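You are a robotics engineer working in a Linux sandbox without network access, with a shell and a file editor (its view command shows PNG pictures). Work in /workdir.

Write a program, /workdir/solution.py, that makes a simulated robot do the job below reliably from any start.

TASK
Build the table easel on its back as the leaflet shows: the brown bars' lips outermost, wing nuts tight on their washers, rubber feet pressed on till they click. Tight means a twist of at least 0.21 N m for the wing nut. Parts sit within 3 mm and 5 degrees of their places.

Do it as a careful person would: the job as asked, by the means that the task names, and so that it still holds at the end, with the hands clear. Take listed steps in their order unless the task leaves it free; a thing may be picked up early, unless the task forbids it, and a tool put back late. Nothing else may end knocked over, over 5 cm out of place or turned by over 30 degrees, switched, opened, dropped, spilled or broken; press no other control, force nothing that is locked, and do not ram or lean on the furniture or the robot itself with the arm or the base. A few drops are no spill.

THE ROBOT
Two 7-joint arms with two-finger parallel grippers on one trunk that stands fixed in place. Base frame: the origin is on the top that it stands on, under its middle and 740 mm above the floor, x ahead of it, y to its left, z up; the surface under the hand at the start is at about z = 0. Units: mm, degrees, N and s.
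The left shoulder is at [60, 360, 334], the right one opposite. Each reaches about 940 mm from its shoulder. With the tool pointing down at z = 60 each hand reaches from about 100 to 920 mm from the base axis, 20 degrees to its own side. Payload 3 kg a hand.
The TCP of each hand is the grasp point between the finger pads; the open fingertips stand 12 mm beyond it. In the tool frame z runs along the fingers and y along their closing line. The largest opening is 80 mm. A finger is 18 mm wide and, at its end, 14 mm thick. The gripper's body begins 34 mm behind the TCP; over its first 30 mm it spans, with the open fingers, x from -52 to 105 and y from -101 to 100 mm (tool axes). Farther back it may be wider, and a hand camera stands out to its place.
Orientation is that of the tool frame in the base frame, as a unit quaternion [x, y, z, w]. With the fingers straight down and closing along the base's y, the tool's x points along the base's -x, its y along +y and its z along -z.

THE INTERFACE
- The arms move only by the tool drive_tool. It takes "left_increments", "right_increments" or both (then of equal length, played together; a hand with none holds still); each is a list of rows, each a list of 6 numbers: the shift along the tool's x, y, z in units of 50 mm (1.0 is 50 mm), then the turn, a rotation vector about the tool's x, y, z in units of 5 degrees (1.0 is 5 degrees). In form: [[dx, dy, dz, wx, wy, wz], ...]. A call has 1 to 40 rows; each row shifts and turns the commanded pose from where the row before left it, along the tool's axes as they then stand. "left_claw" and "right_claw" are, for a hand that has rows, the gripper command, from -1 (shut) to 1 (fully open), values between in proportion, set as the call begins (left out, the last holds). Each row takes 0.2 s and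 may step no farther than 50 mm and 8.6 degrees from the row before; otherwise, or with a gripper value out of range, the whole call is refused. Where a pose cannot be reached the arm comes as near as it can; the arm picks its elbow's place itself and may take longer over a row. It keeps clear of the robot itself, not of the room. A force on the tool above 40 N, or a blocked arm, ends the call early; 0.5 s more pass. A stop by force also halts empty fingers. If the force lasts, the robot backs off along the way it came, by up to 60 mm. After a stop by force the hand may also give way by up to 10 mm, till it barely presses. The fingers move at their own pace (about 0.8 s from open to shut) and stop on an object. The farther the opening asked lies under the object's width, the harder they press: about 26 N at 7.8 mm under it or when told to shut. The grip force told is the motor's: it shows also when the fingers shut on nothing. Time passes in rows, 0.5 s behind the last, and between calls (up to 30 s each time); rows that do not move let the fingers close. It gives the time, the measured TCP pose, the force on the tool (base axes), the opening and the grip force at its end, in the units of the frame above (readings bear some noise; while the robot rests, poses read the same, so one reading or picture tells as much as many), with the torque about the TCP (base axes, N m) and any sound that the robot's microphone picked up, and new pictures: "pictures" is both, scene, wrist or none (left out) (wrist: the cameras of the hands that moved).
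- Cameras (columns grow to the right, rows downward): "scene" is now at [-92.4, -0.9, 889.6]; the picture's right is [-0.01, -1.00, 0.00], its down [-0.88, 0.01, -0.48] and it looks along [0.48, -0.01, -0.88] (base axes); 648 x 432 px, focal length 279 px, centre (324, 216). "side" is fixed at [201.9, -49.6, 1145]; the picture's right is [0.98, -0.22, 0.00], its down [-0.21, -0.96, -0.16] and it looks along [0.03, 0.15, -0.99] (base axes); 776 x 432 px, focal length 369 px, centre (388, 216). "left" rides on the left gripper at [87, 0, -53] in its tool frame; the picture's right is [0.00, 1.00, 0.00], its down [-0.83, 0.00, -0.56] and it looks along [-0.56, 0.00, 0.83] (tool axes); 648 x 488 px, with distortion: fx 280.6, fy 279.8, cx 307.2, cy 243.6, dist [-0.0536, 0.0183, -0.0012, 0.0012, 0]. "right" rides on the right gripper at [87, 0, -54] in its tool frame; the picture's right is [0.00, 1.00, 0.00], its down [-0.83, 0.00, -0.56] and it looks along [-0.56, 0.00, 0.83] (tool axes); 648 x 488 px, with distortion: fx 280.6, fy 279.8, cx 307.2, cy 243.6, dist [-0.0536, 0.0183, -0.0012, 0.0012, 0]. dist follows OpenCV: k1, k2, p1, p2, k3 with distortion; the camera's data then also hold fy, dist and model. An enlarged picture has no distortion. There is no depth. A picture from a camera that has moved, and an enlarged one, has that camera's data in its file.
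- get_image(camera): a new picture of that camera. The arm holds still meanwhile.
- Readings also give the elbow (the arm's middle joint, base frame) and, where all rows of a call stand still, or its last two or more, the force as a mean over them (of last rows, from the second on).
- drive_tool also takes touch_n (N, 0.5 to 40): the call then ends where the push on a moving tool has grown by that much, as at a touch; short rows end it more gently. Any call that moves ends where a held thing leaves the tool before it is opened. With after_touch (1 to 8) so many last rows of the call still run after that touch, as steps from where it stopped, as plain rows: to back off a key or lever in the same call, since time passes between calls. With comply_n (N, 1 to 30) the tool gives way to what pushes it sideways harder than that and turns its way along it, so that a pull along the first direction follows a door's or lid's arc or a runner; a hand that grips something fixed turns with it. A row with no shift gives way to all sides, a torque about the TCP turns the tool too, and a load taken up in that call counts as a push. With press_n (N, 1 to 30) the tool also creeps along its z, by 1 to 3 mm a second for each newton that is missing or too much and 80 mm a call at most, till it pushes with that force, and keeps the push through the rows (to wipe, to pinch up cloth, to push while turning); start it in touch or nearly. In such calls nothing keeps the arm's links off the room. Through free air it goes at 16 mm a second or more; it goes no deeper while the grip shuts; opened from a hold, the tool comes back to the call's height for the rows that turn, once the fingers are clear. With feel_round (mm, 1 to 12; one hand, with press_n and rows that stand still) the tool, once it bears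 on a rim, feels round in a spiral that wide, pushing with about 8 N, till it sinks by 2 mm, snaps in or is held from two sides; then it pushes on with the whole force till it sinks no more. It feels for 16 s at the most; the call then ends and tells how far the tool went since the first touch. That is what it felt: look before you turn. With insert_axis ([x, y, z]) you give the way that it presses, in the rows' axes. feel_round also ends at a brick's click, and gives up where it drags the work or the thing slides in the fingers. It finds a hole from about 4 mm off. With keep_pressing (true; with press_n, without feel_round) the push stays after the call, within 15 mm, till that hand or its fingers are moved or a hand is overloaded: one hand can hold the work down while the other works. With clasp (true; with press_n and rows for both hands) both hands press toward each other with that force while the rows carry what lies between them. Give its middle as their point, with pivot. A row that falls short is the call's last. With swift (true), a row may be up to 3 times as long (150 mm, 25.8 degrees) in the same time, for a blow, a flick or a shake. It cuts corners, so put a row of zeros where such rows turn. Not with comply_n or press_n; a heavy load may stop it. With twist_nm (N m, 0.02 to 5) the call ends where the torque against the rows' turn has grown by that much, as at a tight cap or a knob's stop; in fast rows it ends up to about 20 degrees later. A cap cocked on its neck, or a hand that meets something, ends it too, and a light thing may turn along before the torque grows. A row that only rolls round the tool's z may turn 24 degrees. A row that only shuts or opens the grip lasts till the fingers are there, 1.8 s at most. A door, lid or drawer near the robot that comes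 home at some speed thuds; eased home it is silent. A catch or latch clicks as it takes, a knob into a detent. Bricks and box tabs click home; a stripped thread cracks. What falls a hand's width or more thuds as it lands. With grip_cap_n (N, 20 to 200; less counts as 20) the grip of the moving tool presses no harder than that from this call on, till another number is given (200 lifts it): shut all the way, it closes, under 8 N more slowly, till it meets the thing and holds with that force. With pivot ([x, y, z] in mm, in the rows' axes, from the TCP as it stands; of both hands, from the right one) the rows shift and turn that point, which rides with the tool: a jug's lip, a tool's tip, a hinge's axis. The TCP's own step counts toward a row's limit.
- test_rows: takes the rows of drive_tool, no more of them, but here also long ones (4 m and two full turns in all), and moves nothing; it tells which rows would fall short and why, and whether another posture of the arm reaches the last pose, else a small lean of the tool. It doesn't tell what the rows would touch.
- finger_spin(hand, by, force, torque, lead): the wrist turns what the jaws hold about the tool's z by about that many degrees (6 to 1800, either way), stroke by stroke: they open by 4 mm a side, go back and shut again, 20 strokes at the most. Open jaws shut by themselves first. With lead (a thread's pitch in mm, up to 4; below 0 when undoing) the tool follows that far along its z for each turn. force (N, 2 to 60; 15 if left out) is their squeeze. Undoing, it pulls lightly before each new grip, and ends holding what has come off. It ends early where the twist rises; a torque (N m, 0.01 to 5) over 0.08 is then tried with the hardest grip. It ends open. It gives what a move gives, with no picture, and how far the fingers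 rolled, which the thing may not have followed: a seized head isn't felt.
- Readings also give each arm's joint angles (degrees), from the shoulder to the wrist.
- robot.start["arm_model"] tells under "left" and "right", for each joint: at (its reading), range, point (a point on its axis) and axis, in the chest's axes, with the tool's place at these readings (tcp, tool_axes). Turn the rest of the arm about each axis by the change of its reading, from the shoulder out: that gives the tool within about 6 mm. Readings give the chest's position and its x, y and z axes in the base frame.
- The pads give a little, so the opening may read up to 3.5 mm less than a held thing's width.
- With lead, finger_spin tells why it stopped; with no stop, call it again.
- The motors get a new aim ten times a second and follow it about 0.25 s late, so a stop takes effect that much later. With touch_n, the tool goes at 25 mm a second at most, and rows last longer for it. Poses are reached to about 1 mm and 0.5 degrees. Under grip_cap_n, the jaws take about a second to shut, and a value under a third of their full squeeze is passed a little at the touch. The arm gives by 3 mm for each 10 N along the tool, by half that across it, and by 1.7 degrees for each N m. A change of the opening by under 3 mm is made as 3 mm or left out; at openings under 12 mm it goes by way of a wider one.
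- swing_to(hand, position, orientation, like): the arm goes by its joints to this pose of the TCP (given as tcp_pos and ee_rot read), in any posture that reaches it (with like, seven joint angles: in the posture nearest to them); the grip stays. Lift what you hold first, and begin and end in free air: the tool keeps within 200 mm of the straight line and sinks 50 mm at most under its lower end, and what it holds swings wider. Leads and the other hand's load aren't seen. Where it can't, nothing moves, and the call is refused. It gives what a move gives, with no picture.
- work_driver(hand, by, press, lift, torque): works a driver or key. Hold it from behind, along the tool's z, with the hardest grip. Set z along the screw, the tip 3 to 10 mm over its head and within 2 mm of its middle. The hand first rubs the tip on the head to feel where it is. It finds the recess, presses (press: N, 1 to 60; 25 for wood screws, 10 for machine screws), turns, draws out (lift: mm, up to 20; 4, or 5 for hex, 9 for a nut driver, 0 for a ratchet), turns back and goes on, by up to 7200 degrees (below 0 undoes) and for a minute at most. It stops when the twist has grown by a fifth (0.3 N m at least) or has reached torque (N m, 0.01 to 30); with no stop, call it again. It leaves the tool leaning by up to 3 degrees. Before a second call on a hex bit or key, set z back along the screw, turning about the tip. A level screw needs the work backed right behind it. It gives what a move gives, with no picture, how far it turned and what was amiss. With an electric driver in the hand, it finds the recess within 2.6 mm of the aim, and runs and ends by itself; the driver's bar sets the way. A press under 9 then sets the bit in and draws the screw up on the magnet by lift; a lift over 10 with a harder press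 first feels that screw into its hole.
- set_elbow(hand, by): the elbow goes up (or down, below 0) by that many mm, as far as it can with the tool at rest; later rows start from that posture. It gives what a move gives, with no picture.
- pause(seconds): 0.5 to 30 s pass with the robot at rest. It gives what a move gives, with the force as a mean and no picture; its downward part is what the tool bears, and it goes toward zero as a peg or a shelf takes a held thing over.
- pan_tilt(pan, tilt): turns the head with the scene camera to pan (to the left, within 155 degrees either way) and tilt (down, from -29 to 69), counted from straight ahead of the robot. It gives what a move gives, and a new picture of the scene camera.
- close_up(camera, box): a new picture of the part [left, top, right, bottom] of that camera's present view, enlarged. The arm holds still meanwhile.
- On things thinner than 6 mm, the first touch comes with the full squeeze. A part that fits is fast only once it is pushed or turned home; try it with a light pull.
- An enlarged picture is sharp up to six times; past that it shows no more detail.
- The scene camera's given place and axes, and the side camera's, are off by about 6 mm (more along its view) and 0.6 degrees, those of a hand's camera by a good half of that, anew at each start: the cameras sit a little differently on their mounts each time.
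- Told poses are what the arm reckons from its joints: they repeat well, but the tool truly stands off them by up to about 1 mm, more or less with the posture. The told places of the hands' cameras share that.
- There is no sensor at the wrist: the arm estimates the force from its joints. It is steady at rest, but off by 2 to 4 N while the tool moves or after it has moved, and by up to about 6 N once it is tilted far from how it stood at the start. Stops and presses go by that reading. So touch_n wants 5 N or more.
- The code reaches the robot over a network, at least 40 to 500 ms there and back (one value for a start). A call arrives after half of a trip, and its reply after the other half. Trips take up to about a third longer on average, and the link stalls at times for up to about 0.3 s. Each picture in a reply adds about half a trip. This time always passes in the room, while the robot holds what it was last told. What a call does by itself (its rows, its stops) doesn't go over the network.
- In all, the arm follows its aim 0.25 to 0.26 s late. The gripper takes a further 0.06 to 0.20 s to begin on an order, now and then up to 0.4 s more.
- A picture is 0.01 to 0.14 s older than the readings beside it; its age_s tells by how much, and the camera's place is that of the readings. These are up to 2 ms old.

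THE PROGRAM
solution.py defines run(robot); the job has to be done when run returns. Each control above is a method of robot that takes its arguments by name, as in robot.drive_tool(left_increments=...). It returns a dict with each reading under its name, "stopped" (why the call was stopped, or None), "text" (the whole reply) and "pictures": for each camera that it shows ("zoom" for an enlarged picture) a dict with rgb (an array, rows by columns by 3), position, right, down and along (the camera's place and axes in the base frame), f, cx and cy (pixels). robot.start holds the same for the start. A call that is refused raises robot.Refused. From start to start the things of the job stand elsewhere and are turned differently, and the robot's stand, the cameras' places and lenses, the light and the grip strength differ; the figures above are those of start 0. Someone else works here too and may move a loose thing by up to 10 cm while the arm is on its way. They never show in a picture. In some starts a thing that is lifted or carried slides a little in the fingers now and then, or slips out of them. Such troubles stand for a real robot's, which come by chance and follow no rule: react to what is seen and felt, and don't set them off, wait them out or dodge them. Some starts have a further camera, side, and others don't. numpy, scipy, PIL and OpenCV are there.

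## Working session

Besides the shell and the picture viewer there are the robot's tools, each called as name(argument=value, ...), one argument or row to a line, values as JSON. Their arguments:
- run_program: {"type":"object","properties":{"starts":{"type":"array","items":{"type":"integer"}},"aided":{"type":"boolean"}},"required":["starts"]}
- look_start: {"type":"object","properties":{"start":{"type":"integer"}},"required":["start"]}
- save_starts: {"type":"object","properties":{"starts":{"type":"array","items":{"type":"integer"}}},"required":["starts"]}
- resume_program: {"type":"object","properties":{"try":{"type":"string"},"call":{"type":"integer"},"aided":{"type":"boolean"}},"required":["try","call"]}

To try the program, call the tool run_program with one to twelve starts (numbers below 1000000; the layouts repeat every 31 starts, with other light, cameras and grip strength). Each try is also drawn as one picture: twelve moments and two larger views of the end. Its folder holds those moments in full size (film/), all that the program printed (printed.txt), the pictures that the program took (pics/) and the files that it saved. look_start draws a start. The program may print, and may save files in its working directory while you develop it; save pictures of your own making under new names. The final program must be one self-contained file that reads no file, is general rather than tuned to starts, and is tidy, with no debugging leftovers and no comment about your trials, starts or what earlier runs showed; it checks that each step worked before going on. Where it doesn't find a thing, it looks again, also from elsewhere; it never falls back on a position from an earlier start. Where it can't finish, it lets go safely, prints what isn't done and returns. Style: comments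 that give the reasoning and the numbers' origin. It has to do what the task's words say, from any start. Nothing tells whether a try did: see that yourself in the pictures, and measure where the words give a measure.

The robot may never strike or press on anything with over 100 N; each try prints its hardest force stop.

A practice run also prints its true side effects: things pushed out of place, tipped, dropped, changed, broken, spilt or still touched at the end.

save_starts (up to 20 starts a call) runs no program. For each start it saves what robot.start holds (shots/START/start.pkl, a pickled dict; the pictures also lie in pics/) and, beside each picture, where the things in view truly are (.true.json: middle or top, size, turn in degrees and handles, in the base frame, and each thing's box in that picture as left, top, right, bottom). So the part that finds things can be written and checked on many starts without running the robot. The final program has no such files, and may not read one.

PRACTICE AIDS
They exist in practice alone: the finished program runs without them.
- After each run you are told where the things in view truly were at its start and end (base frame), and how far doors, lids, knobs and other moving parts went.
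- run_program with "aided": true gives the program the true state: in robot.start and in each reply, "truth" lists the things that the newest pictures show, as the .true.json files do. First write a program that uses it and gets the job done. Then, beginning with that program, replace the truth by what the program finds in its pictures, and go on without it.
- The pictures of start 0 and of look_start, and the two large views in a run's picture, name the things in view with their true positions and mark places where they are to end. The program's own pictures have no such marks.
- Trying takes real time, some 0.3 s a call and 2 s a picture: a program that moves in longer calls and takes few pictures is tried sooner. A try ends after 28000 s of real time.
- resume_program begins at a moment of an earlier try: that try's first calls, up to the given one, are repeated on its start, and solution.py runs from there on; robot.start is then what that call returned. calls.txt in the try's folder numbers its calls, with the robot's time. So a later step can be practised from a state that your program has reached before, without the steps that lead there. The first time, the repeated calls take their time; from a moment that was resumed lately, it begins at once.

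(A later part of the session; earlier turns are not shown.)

```bash
cd /workdir && cat src/a_base.py src/b_arm.py src/c_shapes.py
```

```text
import itertools
from collections import namedtuple
from contextlib import suppress
from functools import lru_cache

import cv2
import numpy as np
from scipy import ndimage
from scipy.optimize import least_squares
from scipy.spatial import ConvexHull
from scipy.spatial.transform import Rotation

HANDS = ("left", "right")
OTHER = {"left": "right", "right": "left"}


class Trouble(Exception):
    """A step did not work. point, if given, is where things may no longer lie as they did."""

    def __init__(self, reason, point=None):
        super().__init__(reason)
        self.point = point


# ---------------------------------------------------------------- poses
# A pose is a 4 x 4 matrix; lengths are in mm and angles in degrees.

def shift(x=0.0, y=0.0, z=0.0):
    T = np.eye(4)
    T[:3, 3] = x, y, z
    return T


def turn(axis, angle):
    i, j = {"x": (1, 2), "y": (2, 0), "z": (0, 1)}[axis]
    c, s = np.cos(np.radians(angle)), np.sin(np.radians(angle))
    T = np.eye(4)
    T[i, i], T[i, j], T[j, i], T[j, j] = c, -s, s, c
    return T


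def twist(v):
    """The pose for a shift v[:3] and a rotation vector v[3:]."""
    T = shift(*v[:3])
    T[:3, :3] = Rotation.from_rotvec(v[3:], degrees=True).as_matrix()
    return T


def untwist(T):
    return np.r_[T[:3, 3], Rotation.from_matrix(T[:3, :3]).as_rotvec(degrees=True)]


def inv(T):
    out = np.eye(4)
    out[:3, :3] = T[:3, :3].T
    out[:3, 3] = -T[:3, :3].T @ T[:3, 3]
    return out


def carry(T, points):
    return np.asarray(points, float) @ T[:3, :3].T + T[:3, 3]


def flat(x, y, z=0.0, yaw=0.0):
    return shift(x, y, z) @ turn("z", yaw)


def heading(v):
    return np.degrees(np.arctan2(v[1], v[0]))


def wrap(angle):
    return (angle + 180) % 360 - 180


def norm(v):
    return np.linalg.norm(v, axis=-1)


def down(point, yaw, tilt=0.0):
    """Tool pose with the fingers down and the camera's side toward yaw; tilt raises that side."""
    return flat(*point, yaw) @ turn("x", 180) @ turn("y", tilt)


def raised(T, by):
    return shift(z=by) @ T


def at_least(T, z):
    return raised(T, max(0, z - T[2, 3]))


def lean(T):
    """How far T's z axis is from upright."""
    return np.degrees(np.arccos(np.clip(T[2, 2], -1, 1)))


def roll_of(T):
    """How far T is turned from upright about its own x."""
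    return np.degrees(np.arctan2(T[2, 1], T[2, 2]))


def between(A, B, step, angle):
    """Poses on the straight way from A to B, B included, no farther apart than step and angle."""
    way, spin = B[:3, 3] - A[:3, 3], untwist(inv(A) @ B)[3:]
    count = max(1, int(np.ceil(max(norm(way) / step, norm(spin) / angle) - 1e-6)))
    shares = np.arange(1, count + 1)[:, None] / count
    poses = np.tile(A, (count, 1, 1))
    poses[:, :3, :3] = A[:3, :3] @ Rotation.from_rotvec(shares * spin, degrees=True).as_matrix()
    poses[:, :3, 3] += shares * way
    return list(poses)


# ---------------------------------------------------------------- the arms
# Link lengths and joint ranges are those of robot.start["arm_model"], put in Denavit-Hartenberg
# form (a, d, alpha). A joint reading r stands for the angle SIGN * r + ZERO.

SHOULDER = {"left": np.array([60.0, 360, 334]), "right": np.array([60.0, -360, 334])}
SIGN = {"left": np.array([-1, 1, -1, -1, -1, -1, -1]), "right": np.array([1, 1, 1, -1, 1, -1, 1])}
ZERO = {"left": np.array([0, 0, 0, 0, 0, 180, -45]), "right": np.array([0, 0, 0, 0, 0, 180, 45])}
LINKS = np.array([turn("x", alpha) @ shift(a, 0, d) for a, d, alpha in [
    (0, 0, 0), (0, 0, -90), (0, 316, 90), (82.5, 0, 90), (-82.5, 384, -90), (0, 0, 90), (88, 0, 90)]])
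TOOL = {"left": flat(0, 0, 207, -135), "right": flat(0, 0, 207, 135)}
RANGE = np.array([[-164, 164], [-99, 99], [-164, 164], [-174, -6], [-164, 164], [1, 213], [-164, 164]])

# Balls (x, y, z, radius) that fill the seven links and the hand, each in its own frame.
BALLS = [
    [(0, -70, 0, 58), (0, -30, 0, 60), (0, 0, -70, 60), (0, 0, -120, 60), (0, 0, -170, 60)],
    [(0, 0, 30, 60), (0, 0, 70, 58), (0, -70, 0, 58), (0, -120, 0, 58), (0, -170, 0, 58)],
    [(0, 0, -60, 55), (0, 0, -100, 60), (80, 55, 0, 55), (80, 20, 0, 55)],
    [(0, 0, 20, 55), (0, 0, 55, 55), (-80, 95, 0, 58), (-80, 60, 0, 55)],
    [(0, 0, -260, 56), (0, 0, -220, 55), (0, 50, -180, 42), (0, 80, -130, 30), (0, 88, -80, 30), (0, 35, 0, 50), (0, 78, 0, 50)],
    [(0, 0, 5, 50), (86, 35, 0, 47), (86, -10, 0, 47)],
    [(0, 0, 70, 46), (35, 35, 82, 30), (55, 55, 84, 25)],
    [(0, y, z, 24) for y in (-80, -48, -16, 16, 48, 80) for z in (-54, -86)]
    + [(88, 0, -63, 21), (55, 0, -80, 14), (-40, 0, -62, 23)],
]
BALL_LINK = np.array([i for i, link in enumerate(BALLS) for _ in link])
BALL_AT = np.array([ball for link in BALLS for ball in link], float)
# What never moves: the two arms' plinths, and the camera's post between them with its clamp.
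PLINTHS = np.array([(60 + x, side + y, z, r) for side in (360, -360) for x, y, z, r in [
    (0, 0, 35, 74), (0, 0, 95, 68), (-60, 45, 20, 60), (-60, -45, 20, 60), (-70, 0, 65, 62)]], float)
POST = np.array([(0, 0, 25, 48), (0, 0, 70, 42), (40, 0, 110, 30), (-5, 0, 115, 36), (-70, 0, 120, 38)]
                + [(-10 - 0.25 * rise, 0, 150 + rise, 26) for rise in range(0, 760, 38)], float)


def link_frames(hand, q):
    """Frames of the seven links and of the tool for the postures q: (n, 8, 4, 4)."""
    q = np.radians(np.atleast_2d(q))
    joints = np.zeros(q.shape + (4, 4))
    joints[..., 0, 0] = joints[..., 1, 1] = np.cos(q)
    joints[..., 1, 0] = np.sin(q)
    joints[..., 0, 1] = -joints[..., 1, 0]
    joints[..., 2, 2] = joints[..., 3, 3] = 1
    steps, frames = LINKS @ joints, np.empty((len(q), 8, 4, 4))
    T = shift(*SHOULDER[hand])
    for i in range(7):
        T = frames[:, i] = T @ steps[:, i]
    frames[:, 7] = T @ TOOL[hand]
    return frames


def solve_arm(hand, T):
    """All postures that reach T, in closed form for every third degree of the last joint.

    The last joint fixes the wrist centre, whose distance from the shoulder gives the elbow's bend;
    the forearm lies square to the sixth axis (two ways), and the shoulder follows (two ways).
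    """
    def dot(a, b):
        return (a * b).sum(-1, keepdims=True)

    x7, y7, z7, centre = (T @ inv(TOOL[hand]))[:3].T
    q7 = np.radians(np.repeat(np.arange(-162, 163, 3.0), 4))[:, None]
    wrist_way = np.resize([1, 1, -1, -1], len(q7))[:, None]
    shoulder_way = np.resize([1, -1], len(q7))[:, None]
    x6, z6 = np.cos(q7) * x7 - np.sin(q7) * y7, np.sin(q7) * x7 + np.cos(q7) * y7
    reach = centre - 88 * x6 - SHOULDER[hand]
    upper, fore, offset = 316, 384, 82.5
    a, b = upper * fore - offset ** 2, offset * (upper + fore)
    with np.errstate(invalid="ignore", divide="ignore"):
        spare = dot(reach, reach) - upper ** 2 - fore ** 2 - 2 * offset ** 2
        q4 = -np.arccos(spare / 2 / np.hypot(a, b)) - np.arctan2(b, a)
        s, c = np.sin(q4), np.cos(q4)
        across, along = upper * s + offset * c - offset, upper * c - offset * s + fore
        u, v = dot(x6, reach), -dot(z7, reach)
        q6 = np.arctan2(u, v) + wrist_way * np.arccos(along / np.hypot(u, v))
        z5, x5 = np.sin(q6) * x6 - np.cos(q6) * z7, np.cos(q6) * x6 + np.sin(q6) * z7
        x4 = (reach - along * z5) / across
        q5 = np.arctan2(dot(x4, z6), dot(x4, x5))
        z3, x3 = s * x4 + c * z5, c * x4 - s * z5
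        q2 = shoulder_way * np.arccos(z3[:, 2:])
        q1 = np.arctan2(shoulder_way * z3[:, 1:2], shoulder_way * z3[:, :1])
        x2 = np.c_[np.cos(q2) * np.cos(q1), np.cos(q2) * np.sin(q1), -np.sin(q2)]
        q3 = np.arctan2(dot(x3, np.c_[-np.sin(q1), np.cos(q1), 0 * q1]), dot(x3, x2))
        q = np.degrees(np.c_[q1, q2, q3, q4, q5, q6, q7])
        q[:, 5] = (q[:, 5] + 70) % 360 - 70
    return q[((q >= RANGE[:, 0]) & (q <= RANGE[:, 1])).all(1)]


def glide(hand, q, poses):
    """The postures that rows through these poses lead to: the arm moves its joints the least it can."""
    path = [np.array(q, float)]
    frames = link_frames(hand, q)[0]
    for T in [T for A, B in zip([frames[7]] + list(poses), poses) for T in between(A, B, 25, 8)]:
        for _ in range(6):
            axes, arms = frames[:7, :3, 2], frames[7, :3, 3] - frames[:7, :3, 3]
            J = np.r_[np.cross(axes, arms).T / 200, axes.T]     # 200 mm weigh as much as a radian
            R = T[:3, :3] @ frames[7, :3, :3].T
            miss = np.r_[(T[:3, 3] - frames[7, :3, 3]) / 200, (R - R.T)[[2, 0, 1], [1, 2, 0]] / 2]
            step = np.degrees(J.T @ np.linalg.solve(J @ J.T + 1e-3 * np.eye(6), miss))
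            path.append(path[-1] + step / max(1, abs(step).max() / 10))
            frames = link_frames(hand, path[-1])[0]
            if abs(step).max() < 10 and norm(J @ np.radians(step) - miss) < 0.005:
                break
        else:
            path.append(RANGE[:, 1] + 1.0)      # by a singular posture the joints would race; that counts as out of range
        if ((path[-1] < RANGE[:, 0]) | (path[-1] > RANGE[:, 1])).any():
            break


def awkwardness(q):
    """0 for a plain elbow-up posture; grows with twisted links, a long reach and near the joints' ends."""
    room = np.minimum(q - RANGE[:, 0], RANGE[:, 1] - q)
    wanted = np.array([20, 12, 20, 11, 20, 15, 15])
    return (6 * (np.maximum(0, 1 - room / wanted) ** 2).sum(-1) + (np.maximum(0, q[..., 3] + 95) / 25) ** 2
            + (q[..., 2] / 50) ** 2 + (q[..., 4] / 70) ** 2 + (q[..., 0] / 130) ** 2)


def shakiness(q):
    """A further cost for fine work near singular postures, where the joints race and the tool strays by some mm."""
    frames = link_frames("left", q)
    axes = frames[:, :7, :3, 2]
    J = np.concatenate([np.cross(axes, frames[:, 7:, :3, 3] - frames[:, :7, :3, 3]) / 200, axes], -1)
    return (np.maximum(0, 0.16 - np.linalg.svd(J, compute_uv=False)[:, -1]) / 0.025) ** 2


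def arm_balls(frames):
    """The centres (n, m, 3) of an arm's balls."""
    F = frames[:, BALL_LINK]
    return (F[..., :3, :3] @ BALL_AT[:, :3, None])[..., 0] + F[..., :3, 3]


def arms_apart(hand, path, beside):
    """Least distance between an arm in any of these postures and the other in the posture beside."""
    return gap(arm_balls(link_frames(hand, path)), BALL_AT[:, 3], arm_balls(link_frames(OTHER[hand], beside)), BALL_AT[:, 3]).min()


def gap(a, ra, b, rb):
    """Least distance between two sets of balls, for each posture."""
    squares = (a * a).sum(-1)[..., None] + (b * b).sum(-1)[..., None, :] - 2 * a @ np.swapaxes(b, -1, -2)
    return (np.sqrt(np.maximum(squares, 0)) - ra[:, None] - rb).min((-2, -1))


# ---------------------------------------------------------------- the parts
# Sizes are those of the kit, measured in the hand cameras' pictures. Every part has z up and its
# origin on its underside, midway between its holes.

class Shape:
    """A part as convex solids, with points along the edges that a camera can find.

    solids: (corners, ink), with no ink for mere bulk; rings: (pose, radius, ink within), rims that
    face along the pose's z.
    """

    def __init__(self, solids, rings=()):
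        self.solids = [np.array(corners, float) for corners, _ in solids]
        self.inks = [ink for _, ink in solids]
        self.colour = self.inks[0]
        self.corners = np.vstack(self.solids)
        self.middle = (self.corners.min(0) + self.corners.max(0)) / 2
        self.radius = norm(self.corners - self.middle).max()
        self.slender = np.ptp(self.corners[:, 0]) > 4 * np.ptp(self.corners[:, 1])
        self.faces, rows = [], []
        for index, corners in enumerate(self.solids):
            hull = ConvexHull(corners)
            self.faces.append(np.unique(hull.equations.round(5), axis=0))
            normal = hull.equations[:, :3]
            for i, j in [(i, j) for i, near in enumerate(hull.neighbors) for j in near if i < j]:
                if self.inks[index] and normal[i] @ normal[j] < 0.9999:
                    a, b = corners[np.intersect1d(hull.simplices[i], hull.simplices[j])]
                    count = int(min(norm(b - a) / 2, 5) + norm(b - a) / 12 + 0.6)
                    lower, upper = sorted((normal[i], normal[j]), key=lambda face: face[2])
                    rows += [(a + (b - a) * (k + 0.5) / count, (b - a) / norm(b - a), upper, lower,
                              index, self.inks[index]) for k in range(count)]
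        for (T, radius, ink), angle in itertools.product(rings, range(0, 360, 15)):
            out, along, up = (T @ turn("z", angle))[:3, :3].T
            rows.append((T[:3, 3] + radius * out, along, up, -out, -1, ink))
        self.point, self.along, self.face_a, self.face_b, self.solid, self.ink = map(np.array, zip(*rows))
        self.brim = (self.face_a[:, 2] > 0.99) & (abs(self.face_b[:, 2]) < 0.01) & (self.ink == "wood")
        self.cloud = np.vstack([self.point, self.corners])

    def at(self, T):
        return [carry(T, solid) for solid in self.solids]

    def resting(self, T=np.eye(4)):
        """The pose in which the part, turned by T, rests on z = 0 with its middle over the origin."""
        return shift(*-carry(T, self.middle)[:2], -carry(T, self.corners)[:, 2].min()) @ T


def block(x0, x1, y0, y1, z0, z1):
    return list(itertools.product((x0, x1), (y0, y1), (z0, z1)))


def lathe(profile, T=np.eye(4), sides=24):
    """Corners of a round solid about T's z axis; profile lists (radius, height)."""
    angles = np.arange(sides) * 2 * np.pi / sides
    return carry(T, [(r * np.cos(a), r * np.sin(a), z) for r, z in profile for a in angles])


FRAME_TOP, PLY = 14.0, 12.0                 # thickness of the frame, and of the sticks and bars
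STUD_TOP, DOWEL_TOP = 50.0, 22.0
BAR_TOP = FRAME_TOP + 2 * PLY
DOWELS = np.array([(-87.5, 0), (87.5, 0)])  # the frame's x runs from the long cross bar to the short one
STUDS = np.array([(-87.5, 75), (-87.5, -75), (87.5, 37), (87.5, -37)])
LEG_SPAN = norm(STUDS[2] - STUDS[0])
PEG_ROOT, PEG_TIP = -LEG_SPAN / 2 - 55, -LEG_SPAN / 2 - 69
WASHER_THICK, NUT_BOSS, FOOT_LONG = 1.6, 8.0, 20.0
BOARD_TOP, PERCH_TOP = 9.0, 17.0
PERCHES = np.array([(x, -48, PERCH_TOP) for x in (-78, -26, 26, 78)])       # where the washers lie on the board
STUD_PROFILE = [(3, 39), (3, STUD_TOP - 1.3), (2, STUD_TOP)]


def drilled(solids, span):
    return Shape(solids, [(shift(side * span / 2, 0, PLY), 3.55, "hole") for side in (1, -1)])


def lipped(half, span, lip_half, lip_top):
    """A brown bar; its pale lip stands along the edge at +y."""
    return drilled([(block(-half, half, -12, 12, 0, PLY), "wood"),
                    (block(-lip_half, lip_half, 4, 12, PLY, lip_top), "pale")], span)


def wing(side):
    outline = [(5, 1.6), (11, 4), (16.1, 10.3), (15.2, 16), (13.6, 17.7), (9.2, 17.7), (4.7, 8)]
    return [(side * x, y, z) for x, z in outline for y in (-1.5, 1.5)]


SHAPES = {
    "frame": Shape(
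        [(block(-99.5, -75.5, -90, 90, 0, FRAME_TOP), "wood"), (block(75.5, 99.5, -52, 52, 0, FRAME_TOP), "wood"),
         (block(-75.5, 75.5, -11, 11, 0, FRAME_TOP), "wood")]
        + [(lathe([(3, FRAME_TOP), (3, DOWEL_TOP)], shift(*d), 12), "hole") for d in DOWELS]
        + [(lathe(STUD_PROFILE, shift(*s), 12), "steel") for s in STUDS]),
    "mast": drilled([(block(-102.5, 162.5, -10, 10, 0, PLY) + block(177.5, 177.5, -5, 5, 0, PLY)[:4], "wood")], 175),
    "leg": drilled([(block(PEG_ROOT, LEG_SPAN / 2 + 18, -9, 9, 0, PLY), "wood"),
                    (lathe([(5, PEG_TIP), (5, PEG_ROOT)], shift(z=PLY / 2) @ turn("y", 90), 16), "wood")], LEG_SPAN),
    "ledge": lipped(92, 150, 45, 32),
    "bar": lipped(54, 74, 12, 24),
    # A washer's flank mirrors what it lies on, so only its top face shows.
    "washer": Shape([(lathe([(9, WASHER_THICK - 0.05), (9, WASHER_THICK)]), "grey"), (lathe([(4, 0), (4, 1)], sides=4), None)],
                    [(shift(z=WASHER_THICK), 3.3, "rim")]),
    "nut": Shape([(lathe([(6.9, 0), (5.6, NUT_BOSS)]), "brass"), (wing(1), "brass"), (wing(-1), "brass")],
                 [(shift(z=NUT_BOSS), 3.15, "rim")]),
    "foot": Shape([(lathe([(8, 0), (9, FOOT_LONG - 2), (7.7, FOOT_LONG)]), "black")]),     # its mouth is at z = 0
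    "board": Shape([(block(-100, 100, -70, 70, 0, BOARD_TOP), "board")]
                   + [(block(x - 5, x + 5, y - 13, y + 13, BOARD_TOP, z), None) for x, y, z in PERCHES]),
    "stud": Shape([(lathe(STUD_PROFILE, sides=16), "steel")], [(shift(z=STUD_TOP), 2, "rim")]),
}
STICKS = ("mast", "leg", "ledge", "bar")
WOOD = ("frame",) + STICKS
KIT = {"frame": 1, "board": 1, "mast": 1, "leg": 2, "ledge": 1, "bar": 1, "washer": 4, "nut": 4, "foot": 2}
# The ways in which a loose part can lie, the plain one first.
RESTS = {**dict.fromkeys(("frame", "board", "washer"), [np.eye(4)]),
         **dict.fromkeys(("mast", "leg"), [np.eye(4), turn("x", 90)]),
         "ledge": [turn("x", roll) for roll in (0, -90, 90, 129)], "bar": [turn("x", roll) for roll in (0, -90, 90, 143)],
         "nut": [np.eye(4), turn("x", 114), turn("y", 47)],
         "foot": [np.eye(4), turn("y", 87), turn("y", 180)]}
TENT = np.array(block(0, 193, -210, 210, 0, 0)[::2] + [(130, y, 265) for y in (-210, 210)])    # a leaflet, stood up


def hand_solids(opening):
    """The pads, the fingers' shanks and the hand's body in the tool frame, a little oversize."""
    solids = [block(-20, 20, -102, 102, -100, -33)]
    for side in (1, -1):
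        inner = opening / 2 - 0.4
        pad = block(-9.6, 9.6, inner, inner + 15, -7.5, 12.5)
        shank = block(-9.6, 9.6, inner + 6, inner + 15.5, -7, -6) + block(-11.5, 11.5, inner + 10, inner + 27, -36, -22)
        solids += [np.array(pad) * (1, side, 1), np.array(shank) * (1, side, 1)]
    return [np.array(solid, float) for solid in solids]
```

```bash
cd /workdir && cat src/e_space.py src/f_move.py
```

```text
# ---------------------------------------------------------------- free space

MAP_CORNER, MAP_SIZE = np.array([-150, -1100]), np.array([1000, 2200])     # the table, in cells of 1 mm
MOST_AWKWARD = 7
Plan = namedtuple("Plan", "hand poses path cost")       # path lists the postures on the way through the poses


def skin(x0, x1, y0, y1, z0, z1, step):
    """Points all over a box."""
    ticks = [np.linspace(a, b, int(np.ceil((b - a) / step)) + 1) for a, b in ((x0, x1), (y0, y1), (z0, z1))]
    points = np.stack(np.meshgrid(*ticks), -1).reshape(-1, 3)
    return points[((points == (x0, y0, z0)) | (points == (x1, y1, z1))).any(1)]


@lru_cache(None)
def hand_points(opening):
    """Points on the fingers, the hand's body, the box behind it and the camera, in the tool frame."""
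    points = [skin(-20, 20, -102, 102, -90, -33, 11), skin(-53, -20, -26, 26, -80, -44, 12),
              skin(66, 91, -23, 23, -80, -48, 12), skin(91, 105, -23, 23, -85, -66, 12)]
    for side in (1, -1):
        inner = opening / 2
        finger = [skin(-9, 9, inner, inner + 14, -6, 12, 4.7), skin(-10, 10, inner + 8, inner + 20, -21, -13, 8),
                  skin(-11, 11, inner + 10, inner + 27, -33, -22, 8)]
        points += [part * (1, side, 1) for part in finger]
    return np.vstack(points)


def parked(hand):
    """Where an idle hand waits: high, and out on its own side."""
    side = 1 if hand == "left" else -1
    return down((330, 590 * side, 400), 180 + 40 * side, 20)


@lru_cache(None)
def parked_posture(hand):
    q = solve_arm(hand, parked(hand))
    return q[awkwardness(q).argmin()]


class Space:
    """The room as the arms must respect it: a map of heights for what is low, faces for what is tall.

    Under a map of heights a hand that is clear somewhere is clear all the way up from there, so
    hands come and go straight up and down.
    """

    def __init__(self, heights=None, tall=()):
        self.heights = np.zeros(MAP_SIZE, np.uint8) if heights is None else heights
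        self.tall = list(tall)

    def plus(self, solids, margin=1):
        heights = self.heights.copy()
        for corners in solids:
            cells = corners[:, :2] - MAP_CORNER
            low = np.clip(cells.min(0) - margin - 2, 0, MAP_SIZE - 1).astype(int)
            high = np.clip(cells.max(0) + margin + 3, low + 1, MAP_SIZE).astype(int)
            top = np.uint8(np.clip(np.ceil(corners[:, 2].max()), 0, 255))
            window = heights[low[0]:high[0], low[1]:high[1]]
            np.maximum(window, stencil(window.shape, [cells - low], margin) * top, out=window)
        return Space(heights, self.tall)

    def height(self, points):
        cells = np.clip((points[..., :2] - MAP_CORNER + 0.5).astype(int), 0, MAP_SIZE - 1)
        return self.heights[cells[..., 0], cells[..., 1]]

    def off_tall(self, points):
        """How far, at least, each point is from all tall things."""
        apart = np.full(points.shape[:-1], 1e3)
        for faces in self.tall:
            apart = np.minimum(apart, (points @ faces[:, :3].T + faces[:, 3]).max(-1))
        return apart

    def headroom(self, poses, points, margin=10):
        """For each pose, how high these points of it stand over what is under them; -1000 by a tall thing."""
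        poses = np.reshape(poses, (-1, 4, 4))
        placed = points @ poses[:, :3, :3].transpose(0, 2, 1) + poses[:, None, :3, 3]
        room = (placed[..., 2] - self.height(placed)).min(1)
        return np.where(self.off_tall(placed).min(1) > margin, room, -1e3)

    def admits(self, hand, q, beside=None, slack=0):
        """Which postures keep the arm off itself, the other arm (in the posture beside) and the room.

        The gaps are those from which on the robot's own guard lets an arm pass, less slack.
        """
        q = np.atleast_2d(q)
        balls, radii = arm_balls(link_frames(hand, q)), BALL_AT[:, 3]
        other = arm_balls(link_frames(OTHER[hand], parked_posture(OTHER[hand]) if beside is None else beside))
        root, moving, outer, links = BALL_LINK < 2, BALL_LINK > 1, BALL_LINK > 3, (BALL_LINK > 1) & (BALL_LINK < 7)
        guarded = radii + np.where(BALL_LINK == 7, 30, 10)      # it keeps the hand farther off the arms' bases
        return (((q >= RANGE[:, 0]) & (q <= RANGE[:, 1])).all(1)
                & (gap(balls[:, outer], guarded[outer], balls[:, root], radii[root]) > 15 - slack)
                & (gap(balls[:, moving], guarded[moving], PLINTHS[:, :3], PLINTHS[:, 3]) > 12 - slack)
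                & (gap(balls[:, moving], radii[moving], POST[:, :3], POST[:, 3]) > 12 - slack)
                & (gap(balls[:, moving], radii[moving], other, radii) > 44 - slack)
                & ((self.off_tall(balls[:, links]) - radii[links]).min(1) > 12 - slack)
                & ((balls[:, links, 2] - radii[links] - self.height(balls[:, links])).min(1) > 15 - slack))

    def postures(self, hand, T, beside=None):
        """Up to five admitted postures that reach T, plainest first and no two alike."""
        q = solve_arm(hand, T)
        q = q[awkwardness(q) < MOST_AWKWARD]
        cost = awkwardness(q) + shakiness(q)
        q = q[cost.argsort()][:(cost < MOST_AWKWARD).sum()]
        unlike = []
        while len(q) and len(unlike) < 14:
            unlike.append(q[0])
            q = q[abs(q - q[0]).max(1) > 11]
        return np.array(unlike)[self.admits(hand, unlike, beside)][:5] if unlike else q

    def takes(self, tool, opening):
        """Whether there is room for a hand."""
        return self.headroom(tool, hand_points(round(opening)))[0] > -0.1

    def plan(self, hand, poses, key=-1, beside=None):
        """A plan for rows through these poses, with the posture chosen at poses[key]; or None."""
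        key %= len(poses)
        best = None
        for start in self.postures(hand, poses[key], beside):
            if best and best.cost < awkwardness(start) + shakiness(start)[0] + 0.7:
                break
            path = np.vstack([glide(hand, start, poses[:key][::-1])[::-1], glide(hand, start, poses[key + 1:])])
            cost = (awkwardness(path) + shakiness(path)).max()
            if cost < (best.cost if best else MOST_AWKWARD) and self.admits(hand, path, beside).all():
                best = Plan(hand, list(poses), path, cost)
        return best


# ---------------------------------------------------------------- moving and looking

CRUISE = 12         # headroom for a hand and its load on the way
LOW = 76            # at this height they clear every loose part, wherever it may have been moved to
CHANCE = np.random.default_rng(0)


def joint_line(a, b, step):
    """Postures on the straight way from a to b, b included, no farther apart than step."""
    return np.linspace(a, b, int(abs(b - a).max() / step) + 2)[1:]


class Link:
    """The robot, with its newest readings."""

    def __init__(self, robot):
        self.robot, self.reading, self.still = robot, robot.start, True
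        self.arms = {hand: Arm(self, hand) for hand in HANDS}

    def call(self, control, **arguments):
        try:
            self.reading = getattr(self.robot, control)(**arguments)
        except self.robot.Refused as refusal:
            raise Trouble(f"the robot refused {control}") from refusal
        self.still = control == "pause"
        return self.reading

    def settle(self):
        """An arm creeps on by about 1 mm after its move's reply; wait that out before measuring."""
        if not self.still:
            self.call("pause", seconds=0.6)


class Arm:
    """One arm. Rows go on from the pose last commanded, so that pose is kept here as aim."""

    def __init__(self, link, hand):
        self.link, self.hand = link, hand
        self.aim = self.pose
        self.load = None            # the Part that it carries, with its pose in the tool frame
        self.anchored = False       # whether it holds the easel for the other hand
        self.lens = link.reading["pictures"][hand]
        self.mount = MOUNT          # where its camera sits
        self.mat = None             # the mat's colour in that camera

    @property
    def other(self):
        return self.link.arms[OTHER[self.hand]]

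    def read(self, name):
        return np.array(self.link.reading[f"{self.hand}_{name}"], float)

    @property
    def pose(self):
        T = shift(*self.read("tcp_pos"))
        T[:3, :3] = Rotation.from_quat(self.read("ee_rot")).as_matrix()
        return T

    @property
    def q(self):
        return SIGN[self.hand] * self.read("joint angles") + ZERO[self.hand]

    @property
    def opening(self):
        return float(self.read("opening"))

    def go(self, *poses, step=35, angle=8, opening=None, rest=0, **options):
        """Rows through these poses, then rest rows that stand still. Gives why they ended early, if they did."""
        aims = [self.aim]
        for T in poses:
            aims += between(aims[-1], T, step, angle)
        aims += aims[-1:] * rest
        if opening is not None:
            options[f"{self.hand}_claw"] = opening / 40 - 1
        for first in range(0, len(aims) - 1, 40):
            part = aims[first:first + 41]
            rows = np.array([untwist(inv(A) @ B) for A, B in zip(part, part[1:])])
            options[f"{self.hand}_increments"] = (rows / (50, 50, 50, 5, 5, 5)).round(7).tolist()
            reply = self.link.call("drive_tool", **options)
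            self.aim, self.link.still = part[-1], rest > 1
            if self.judge(reply, part[-1][:3, 3] - part[0][:3, 3]):
                return reply["stopped"]
        return None

    def judge(self, reply, way=None):
        """Keep aim true after a call, and raise Trouble if it ended in a way that wasn't asked for."""
        why, short = reply["stopped"] or "", "out of reach" in reply["text"]
        if "on the row's line" in why and norm(way) > 0.1:
            way = way / norm(way)
            self.aim = shift(*way * (way @ (self.pose - self.aim)[:3, 3])) @ self.aim
        elif why or short:
            self.aim = self.pose
        if self.load is not None and ("left the tool" in why or self.opening < 1):
            self.load = None
            raise Trouble("a part slipped out of the fingers", self.pose[:3, 3])
        if short or "blocked" in why or "passed its limit" in why:
            raise Trouble(f"the {self.hand} arm fell short or met something")
        return bool(why)

    def resync(self):
        """In free air the tool keeps within 0.8 mm and 0.4 degrees of its aim; any more is an error of aim."""
        miss = untwist(inv(self.aim) @ self.pose)
        if norm(miss[:3]) > 1.2 or norm(miss[3:]) > 0.6:
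            self.aim = self.pose

    def grip(self, opening):
        self.go(rest=1, opening=opening)

    def rise(self, by, **options):
        self.go(raised(self.aim, by), **options)

    def sink(self, T, force=6, step=4):
        """Go to T gently; tells whether a touch ended the move."""
        return self.go(T, step=step, touch_n=force) is not None

    def centre(self, T, way=(0, 0, 1)):
        """Go to T and work off the 0.7 mm by which the joints' friction leaves the tool beside a line along way."""
        self.go(T, step=12, rest=2)
        for _ in range(4):
            miss = np.cross(way, np.cross((T - self.pose)[:3, 3], way))
            if norm(miss) < 0.35:
                break
            self.go(shift(*0.6 * miss) @ self.aim, rest=2)

    def feel_in(self, way, force=8):
        """Let the robot feel for a hole that the load has just missed, pressing along this way."""
        self.go(rest=3, feel_round=5, press_n=force, insert_axis=(self.aim[:3, :3].T @ way).tolist())
        self.aim = self.pose

    def let_go(self, room=14):
        self.load, self.anchored = None, False
        self.grip(min(self.opening + room, 80))

    def swing(self, q):
        """Go to a posture by the joints, in stages so short that the robot has no cause to leave the straight way."""
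        for stage in joint_line(self.q, q, 40):
            T = link_frames(self.hand, stage)[0, 7]
            try:
                reply = self.link.call(
                    "swing_to", hand=self.hand, position=T[:3, 3].tolist(),
                    orientation=Rotation.from_matrix(T[:3, :3]).as_quat().tolist(),
                    like=((stage - ZERO[self.hand]) * SIGN[self.hand]).tolist())
            except Trouble:
                return False
            self.aim = T
            self.judge(reply)
        return True

    def clear(self, space, path, headroom):
        """Whether the arm, its hand and its load are clear in all these postures."""
        if not space.admits(self.hand, path, self.other.q, 4).all():
            return False
        poses, points = link_frames(self.hand, path)[:, 7], hand_points(10 * int(np.ceil(self.opening / 10)))
        if self.load is not None:
            cloud = carry(self.load.T, self.load.shape.cloud[::1 + len(self.load.shape.cloud) // 200])
            points = np.vstack([points, cloud])
            if headroom > 0:
                robot = np.vstack([PLINTHS, POST, np.c_[arm_balls(link_frames(self.other.hand, self.other.q))[0], BALL_AT[:, 3]]])
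                placed = np.array([carry(T, cloud[::2]) for T in poses])
                apart = [gap(p, np.zeros(p.shape[1]), robot[:, :3], robot[:, 3]).min() for p in (placed, placed[:1], placed[-1:])]
                if apart[0] < min(10, min(apart[1:]) - 2):      # a part may well have lain against a plinth
                    return False
        return space.headroom(poses, points, 5).min() > headroom

    def can_follow(self, space, q, plan):
        path = glide(self.hand, q, plan.poses[1:])
        return space.admits(self.hand, path, self.other.q).all() and awkwardness(path).max() < plan.cost + 1

    def by_rows(self, space, plan):
        """Poses for a low way up, across and down to the plan's first pose, if rows can get there."""
        start, goal = self.aim, plan.poses[0]
        arc = link_frames(self.hand, np.linspace(self.q, plan.path[0], 9)[1:-1])[:, 7]
        line = arc.copy()
        line[:, :3, 3] = np.linspace(start[:3, 3], goal[:3, 3], 9)[1:-1]
        ways = ([[]] if norm(untwist(inv(start) @ goal)[3:]) < 150 else []) + [line, arc]
        for level, way in itertools.product((LOW, 105, 160, 240, 330, 400), ways):
            across = [at_least(T, level) for T in (*way, goal)]
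            up = glide(self.hand, self.q, [at_least(start, level)])
            over = glide(self.hand, up[-1], across)
            if awkwardness(over).max() < max(plan.cost, awkwardness(self.q)) + 3 and self.clear(space, over, CRUISE):
                last = glide(self.hand, over[-1], [goal])
                if self.clear(space, np.vstack([up, last]), -99) and self.can_follow(space, last[-1], plan):
                    poses = [at_least(start, level)] + across + [goal]
                    return [B for A, B in zip([start] + poses, poses) if abs(A - B).max() > 1e-6]
        return None

    def by_joints(self, space, goal, direct):
        """Postures that lead to the posture goal, with up to two drawn at random on the way; or None."""
        def link(a, b):
            path = joint_line(a, b, 3)
            high = link_frames(self.hand, path)[:, 7, 2, 3].min() > LOW - 10
            return high and (len(path) < 3 or self.clear(space, path[1:-1], CRUISE - 4))

        start = self.q
        if direct and link(start, goal):
            return [goal]
        from_start, to_goal = [], []
        for spread in np.linspace(10, 45, 400):
            via = start + CHANCE.random() * (goal - start) + CHANCE.normal(0, spread, 7)
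            if awkwardness(via) > 12 or not self.clear(space, via[None], CRUISE):
                continue
            leaves, arrives = link(start, via), link(via, goal)
            if leaves and arrives:
                return [via, goal]
            for first, second in [(via, end) for end in to_goal[-6:] if leaves] + [(end, via) for end in from_start[-6:] if arrives]:
                if link(first, second):
                    return [first, second, goal]
            if leaves:
                from_start.append(via)
            if arrives:
                to_goal.append(via)
        return None

    def travel(self, space, plan):
        """Bring the tool to the plan's first pose, in a posture from which the rest of it can follow."""
        if not self.other.anchored:
            self.other.make_way(space, plan)
        if not self.try_travel(space, plan):
            if not self.other.anchored:
                self.other.park(space)
            if not self.try_travel(space, plan) and not (self.ease(space) and self.try_travel(space, plan)):
                raise Trouble(f"the {self.hand} arm found no way")

    def ease(self, space):
        """Get out of a cramped or stretched posture, toward a reach of 400 mm. Tells whether there was room to."""
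        out = (self.aim[:3, 3] - SHOULDER[self.hand]) * (1, 1, 0)
        T = shift(*out / norm(out) * np.clip(400 - norm(out), -60, 60)) @ at_least(self.aim, LOW + 30)
        if not space.takes(raised(T, -CRUISE), 80):
            return False
        with suppress(Trouble):     # as far as it gets will do
            self.go(T, step=15)
        return True

    def try_travel(self, space, plan):
        poses = self.by_rows(space, plan)
        if poses is not None:
            self.go(*poses)
            self.resync()
            return True
        for direct in (True, False, False):     # the robot's own planner turns down about one way in fifty
            postures = self.by_joints(space, plan.path[0], direct)
            if postures is None:
                break
            if all(self.swing(q) for q in postures):
                return True
        return False

    def park(self, space):
        plan = Plan(self.hand, [parked(self.hand)], parked_posture(self.hand)[None], 0.5)
        if norm((self.aim - plan.poses[0])[:3, 3]) < 5 or self.try_travel(space, plan):
            return
        if not (self.ease(space) and self.try_travel(space, plan)):
            raise Trouble(f"the {self.hand} arm could not draw back")

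    def make_way(self, space, plan):
        """Park, unless this arm is well away from the other's plan."""
        theirs = np.vstack([np.linspace(self.other.q, plan.path[0], 6), plan.path])
        if arms_apart(plan.hand, theirs, self.q) < 170:
            self.park(space)

    def look(self, point=None, radius=None):
        """A picture of the ball of that radius round point, enlarged up to six times; or the whole view."""
        self.link.settle()
        size = np.array(self.lens["rgb"].shape[1::-1])
        half, centre = size[0] / 2, size / 2
        if point is not None:
            x, y, z = carry(inv(self.pose @ self.mount), point)
            z = max(z, 20)
            slope = np.array([x, y]) / z
            # A ball looks larger off the lens's axis, and the lens draws it in by 4 % at 45 degrees.
            half = np.clip(self.lens["f"] * radius / z * np.hypot(1, norm(slope)) * 4 / 3, size[0] / 12, half)
            centre = (self.lens["cx"], self.lens["cy"]) + self.lens["f"] * slope * (1 - 0.04 * min(slope @ slope, 1.5))
        half = half * size / size[0]
        centre = np.clip(centre, half, size - half)
        reply = self.link.robot.close_up(camera=self.hand, box=[int(v) for v in np.r_[centre - half, centre + half].round()])
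        return View(reply["pictures"]["zoom"], self.read("tcp_pos"), self.opening, self.mount, self.mat, self.load)

    def calibrate(self):
        """Find how the camera sits, from the pads open and nearly shut. Tells whether they were seen well."""
        views = []
        for opening in (80, 24):
            self.go(rest=4, opening=opening)
            views.append(self.look(carry(self.pose, (0, 0, 3)), 45))
        mount, share = seat_camera(views)
        note("calibrate", self.hand, untwist(inv(MOUNT) @ mount), share)  #DBG
        if share > 0.7:
            self.mount = mount
        return share > 0.7
```

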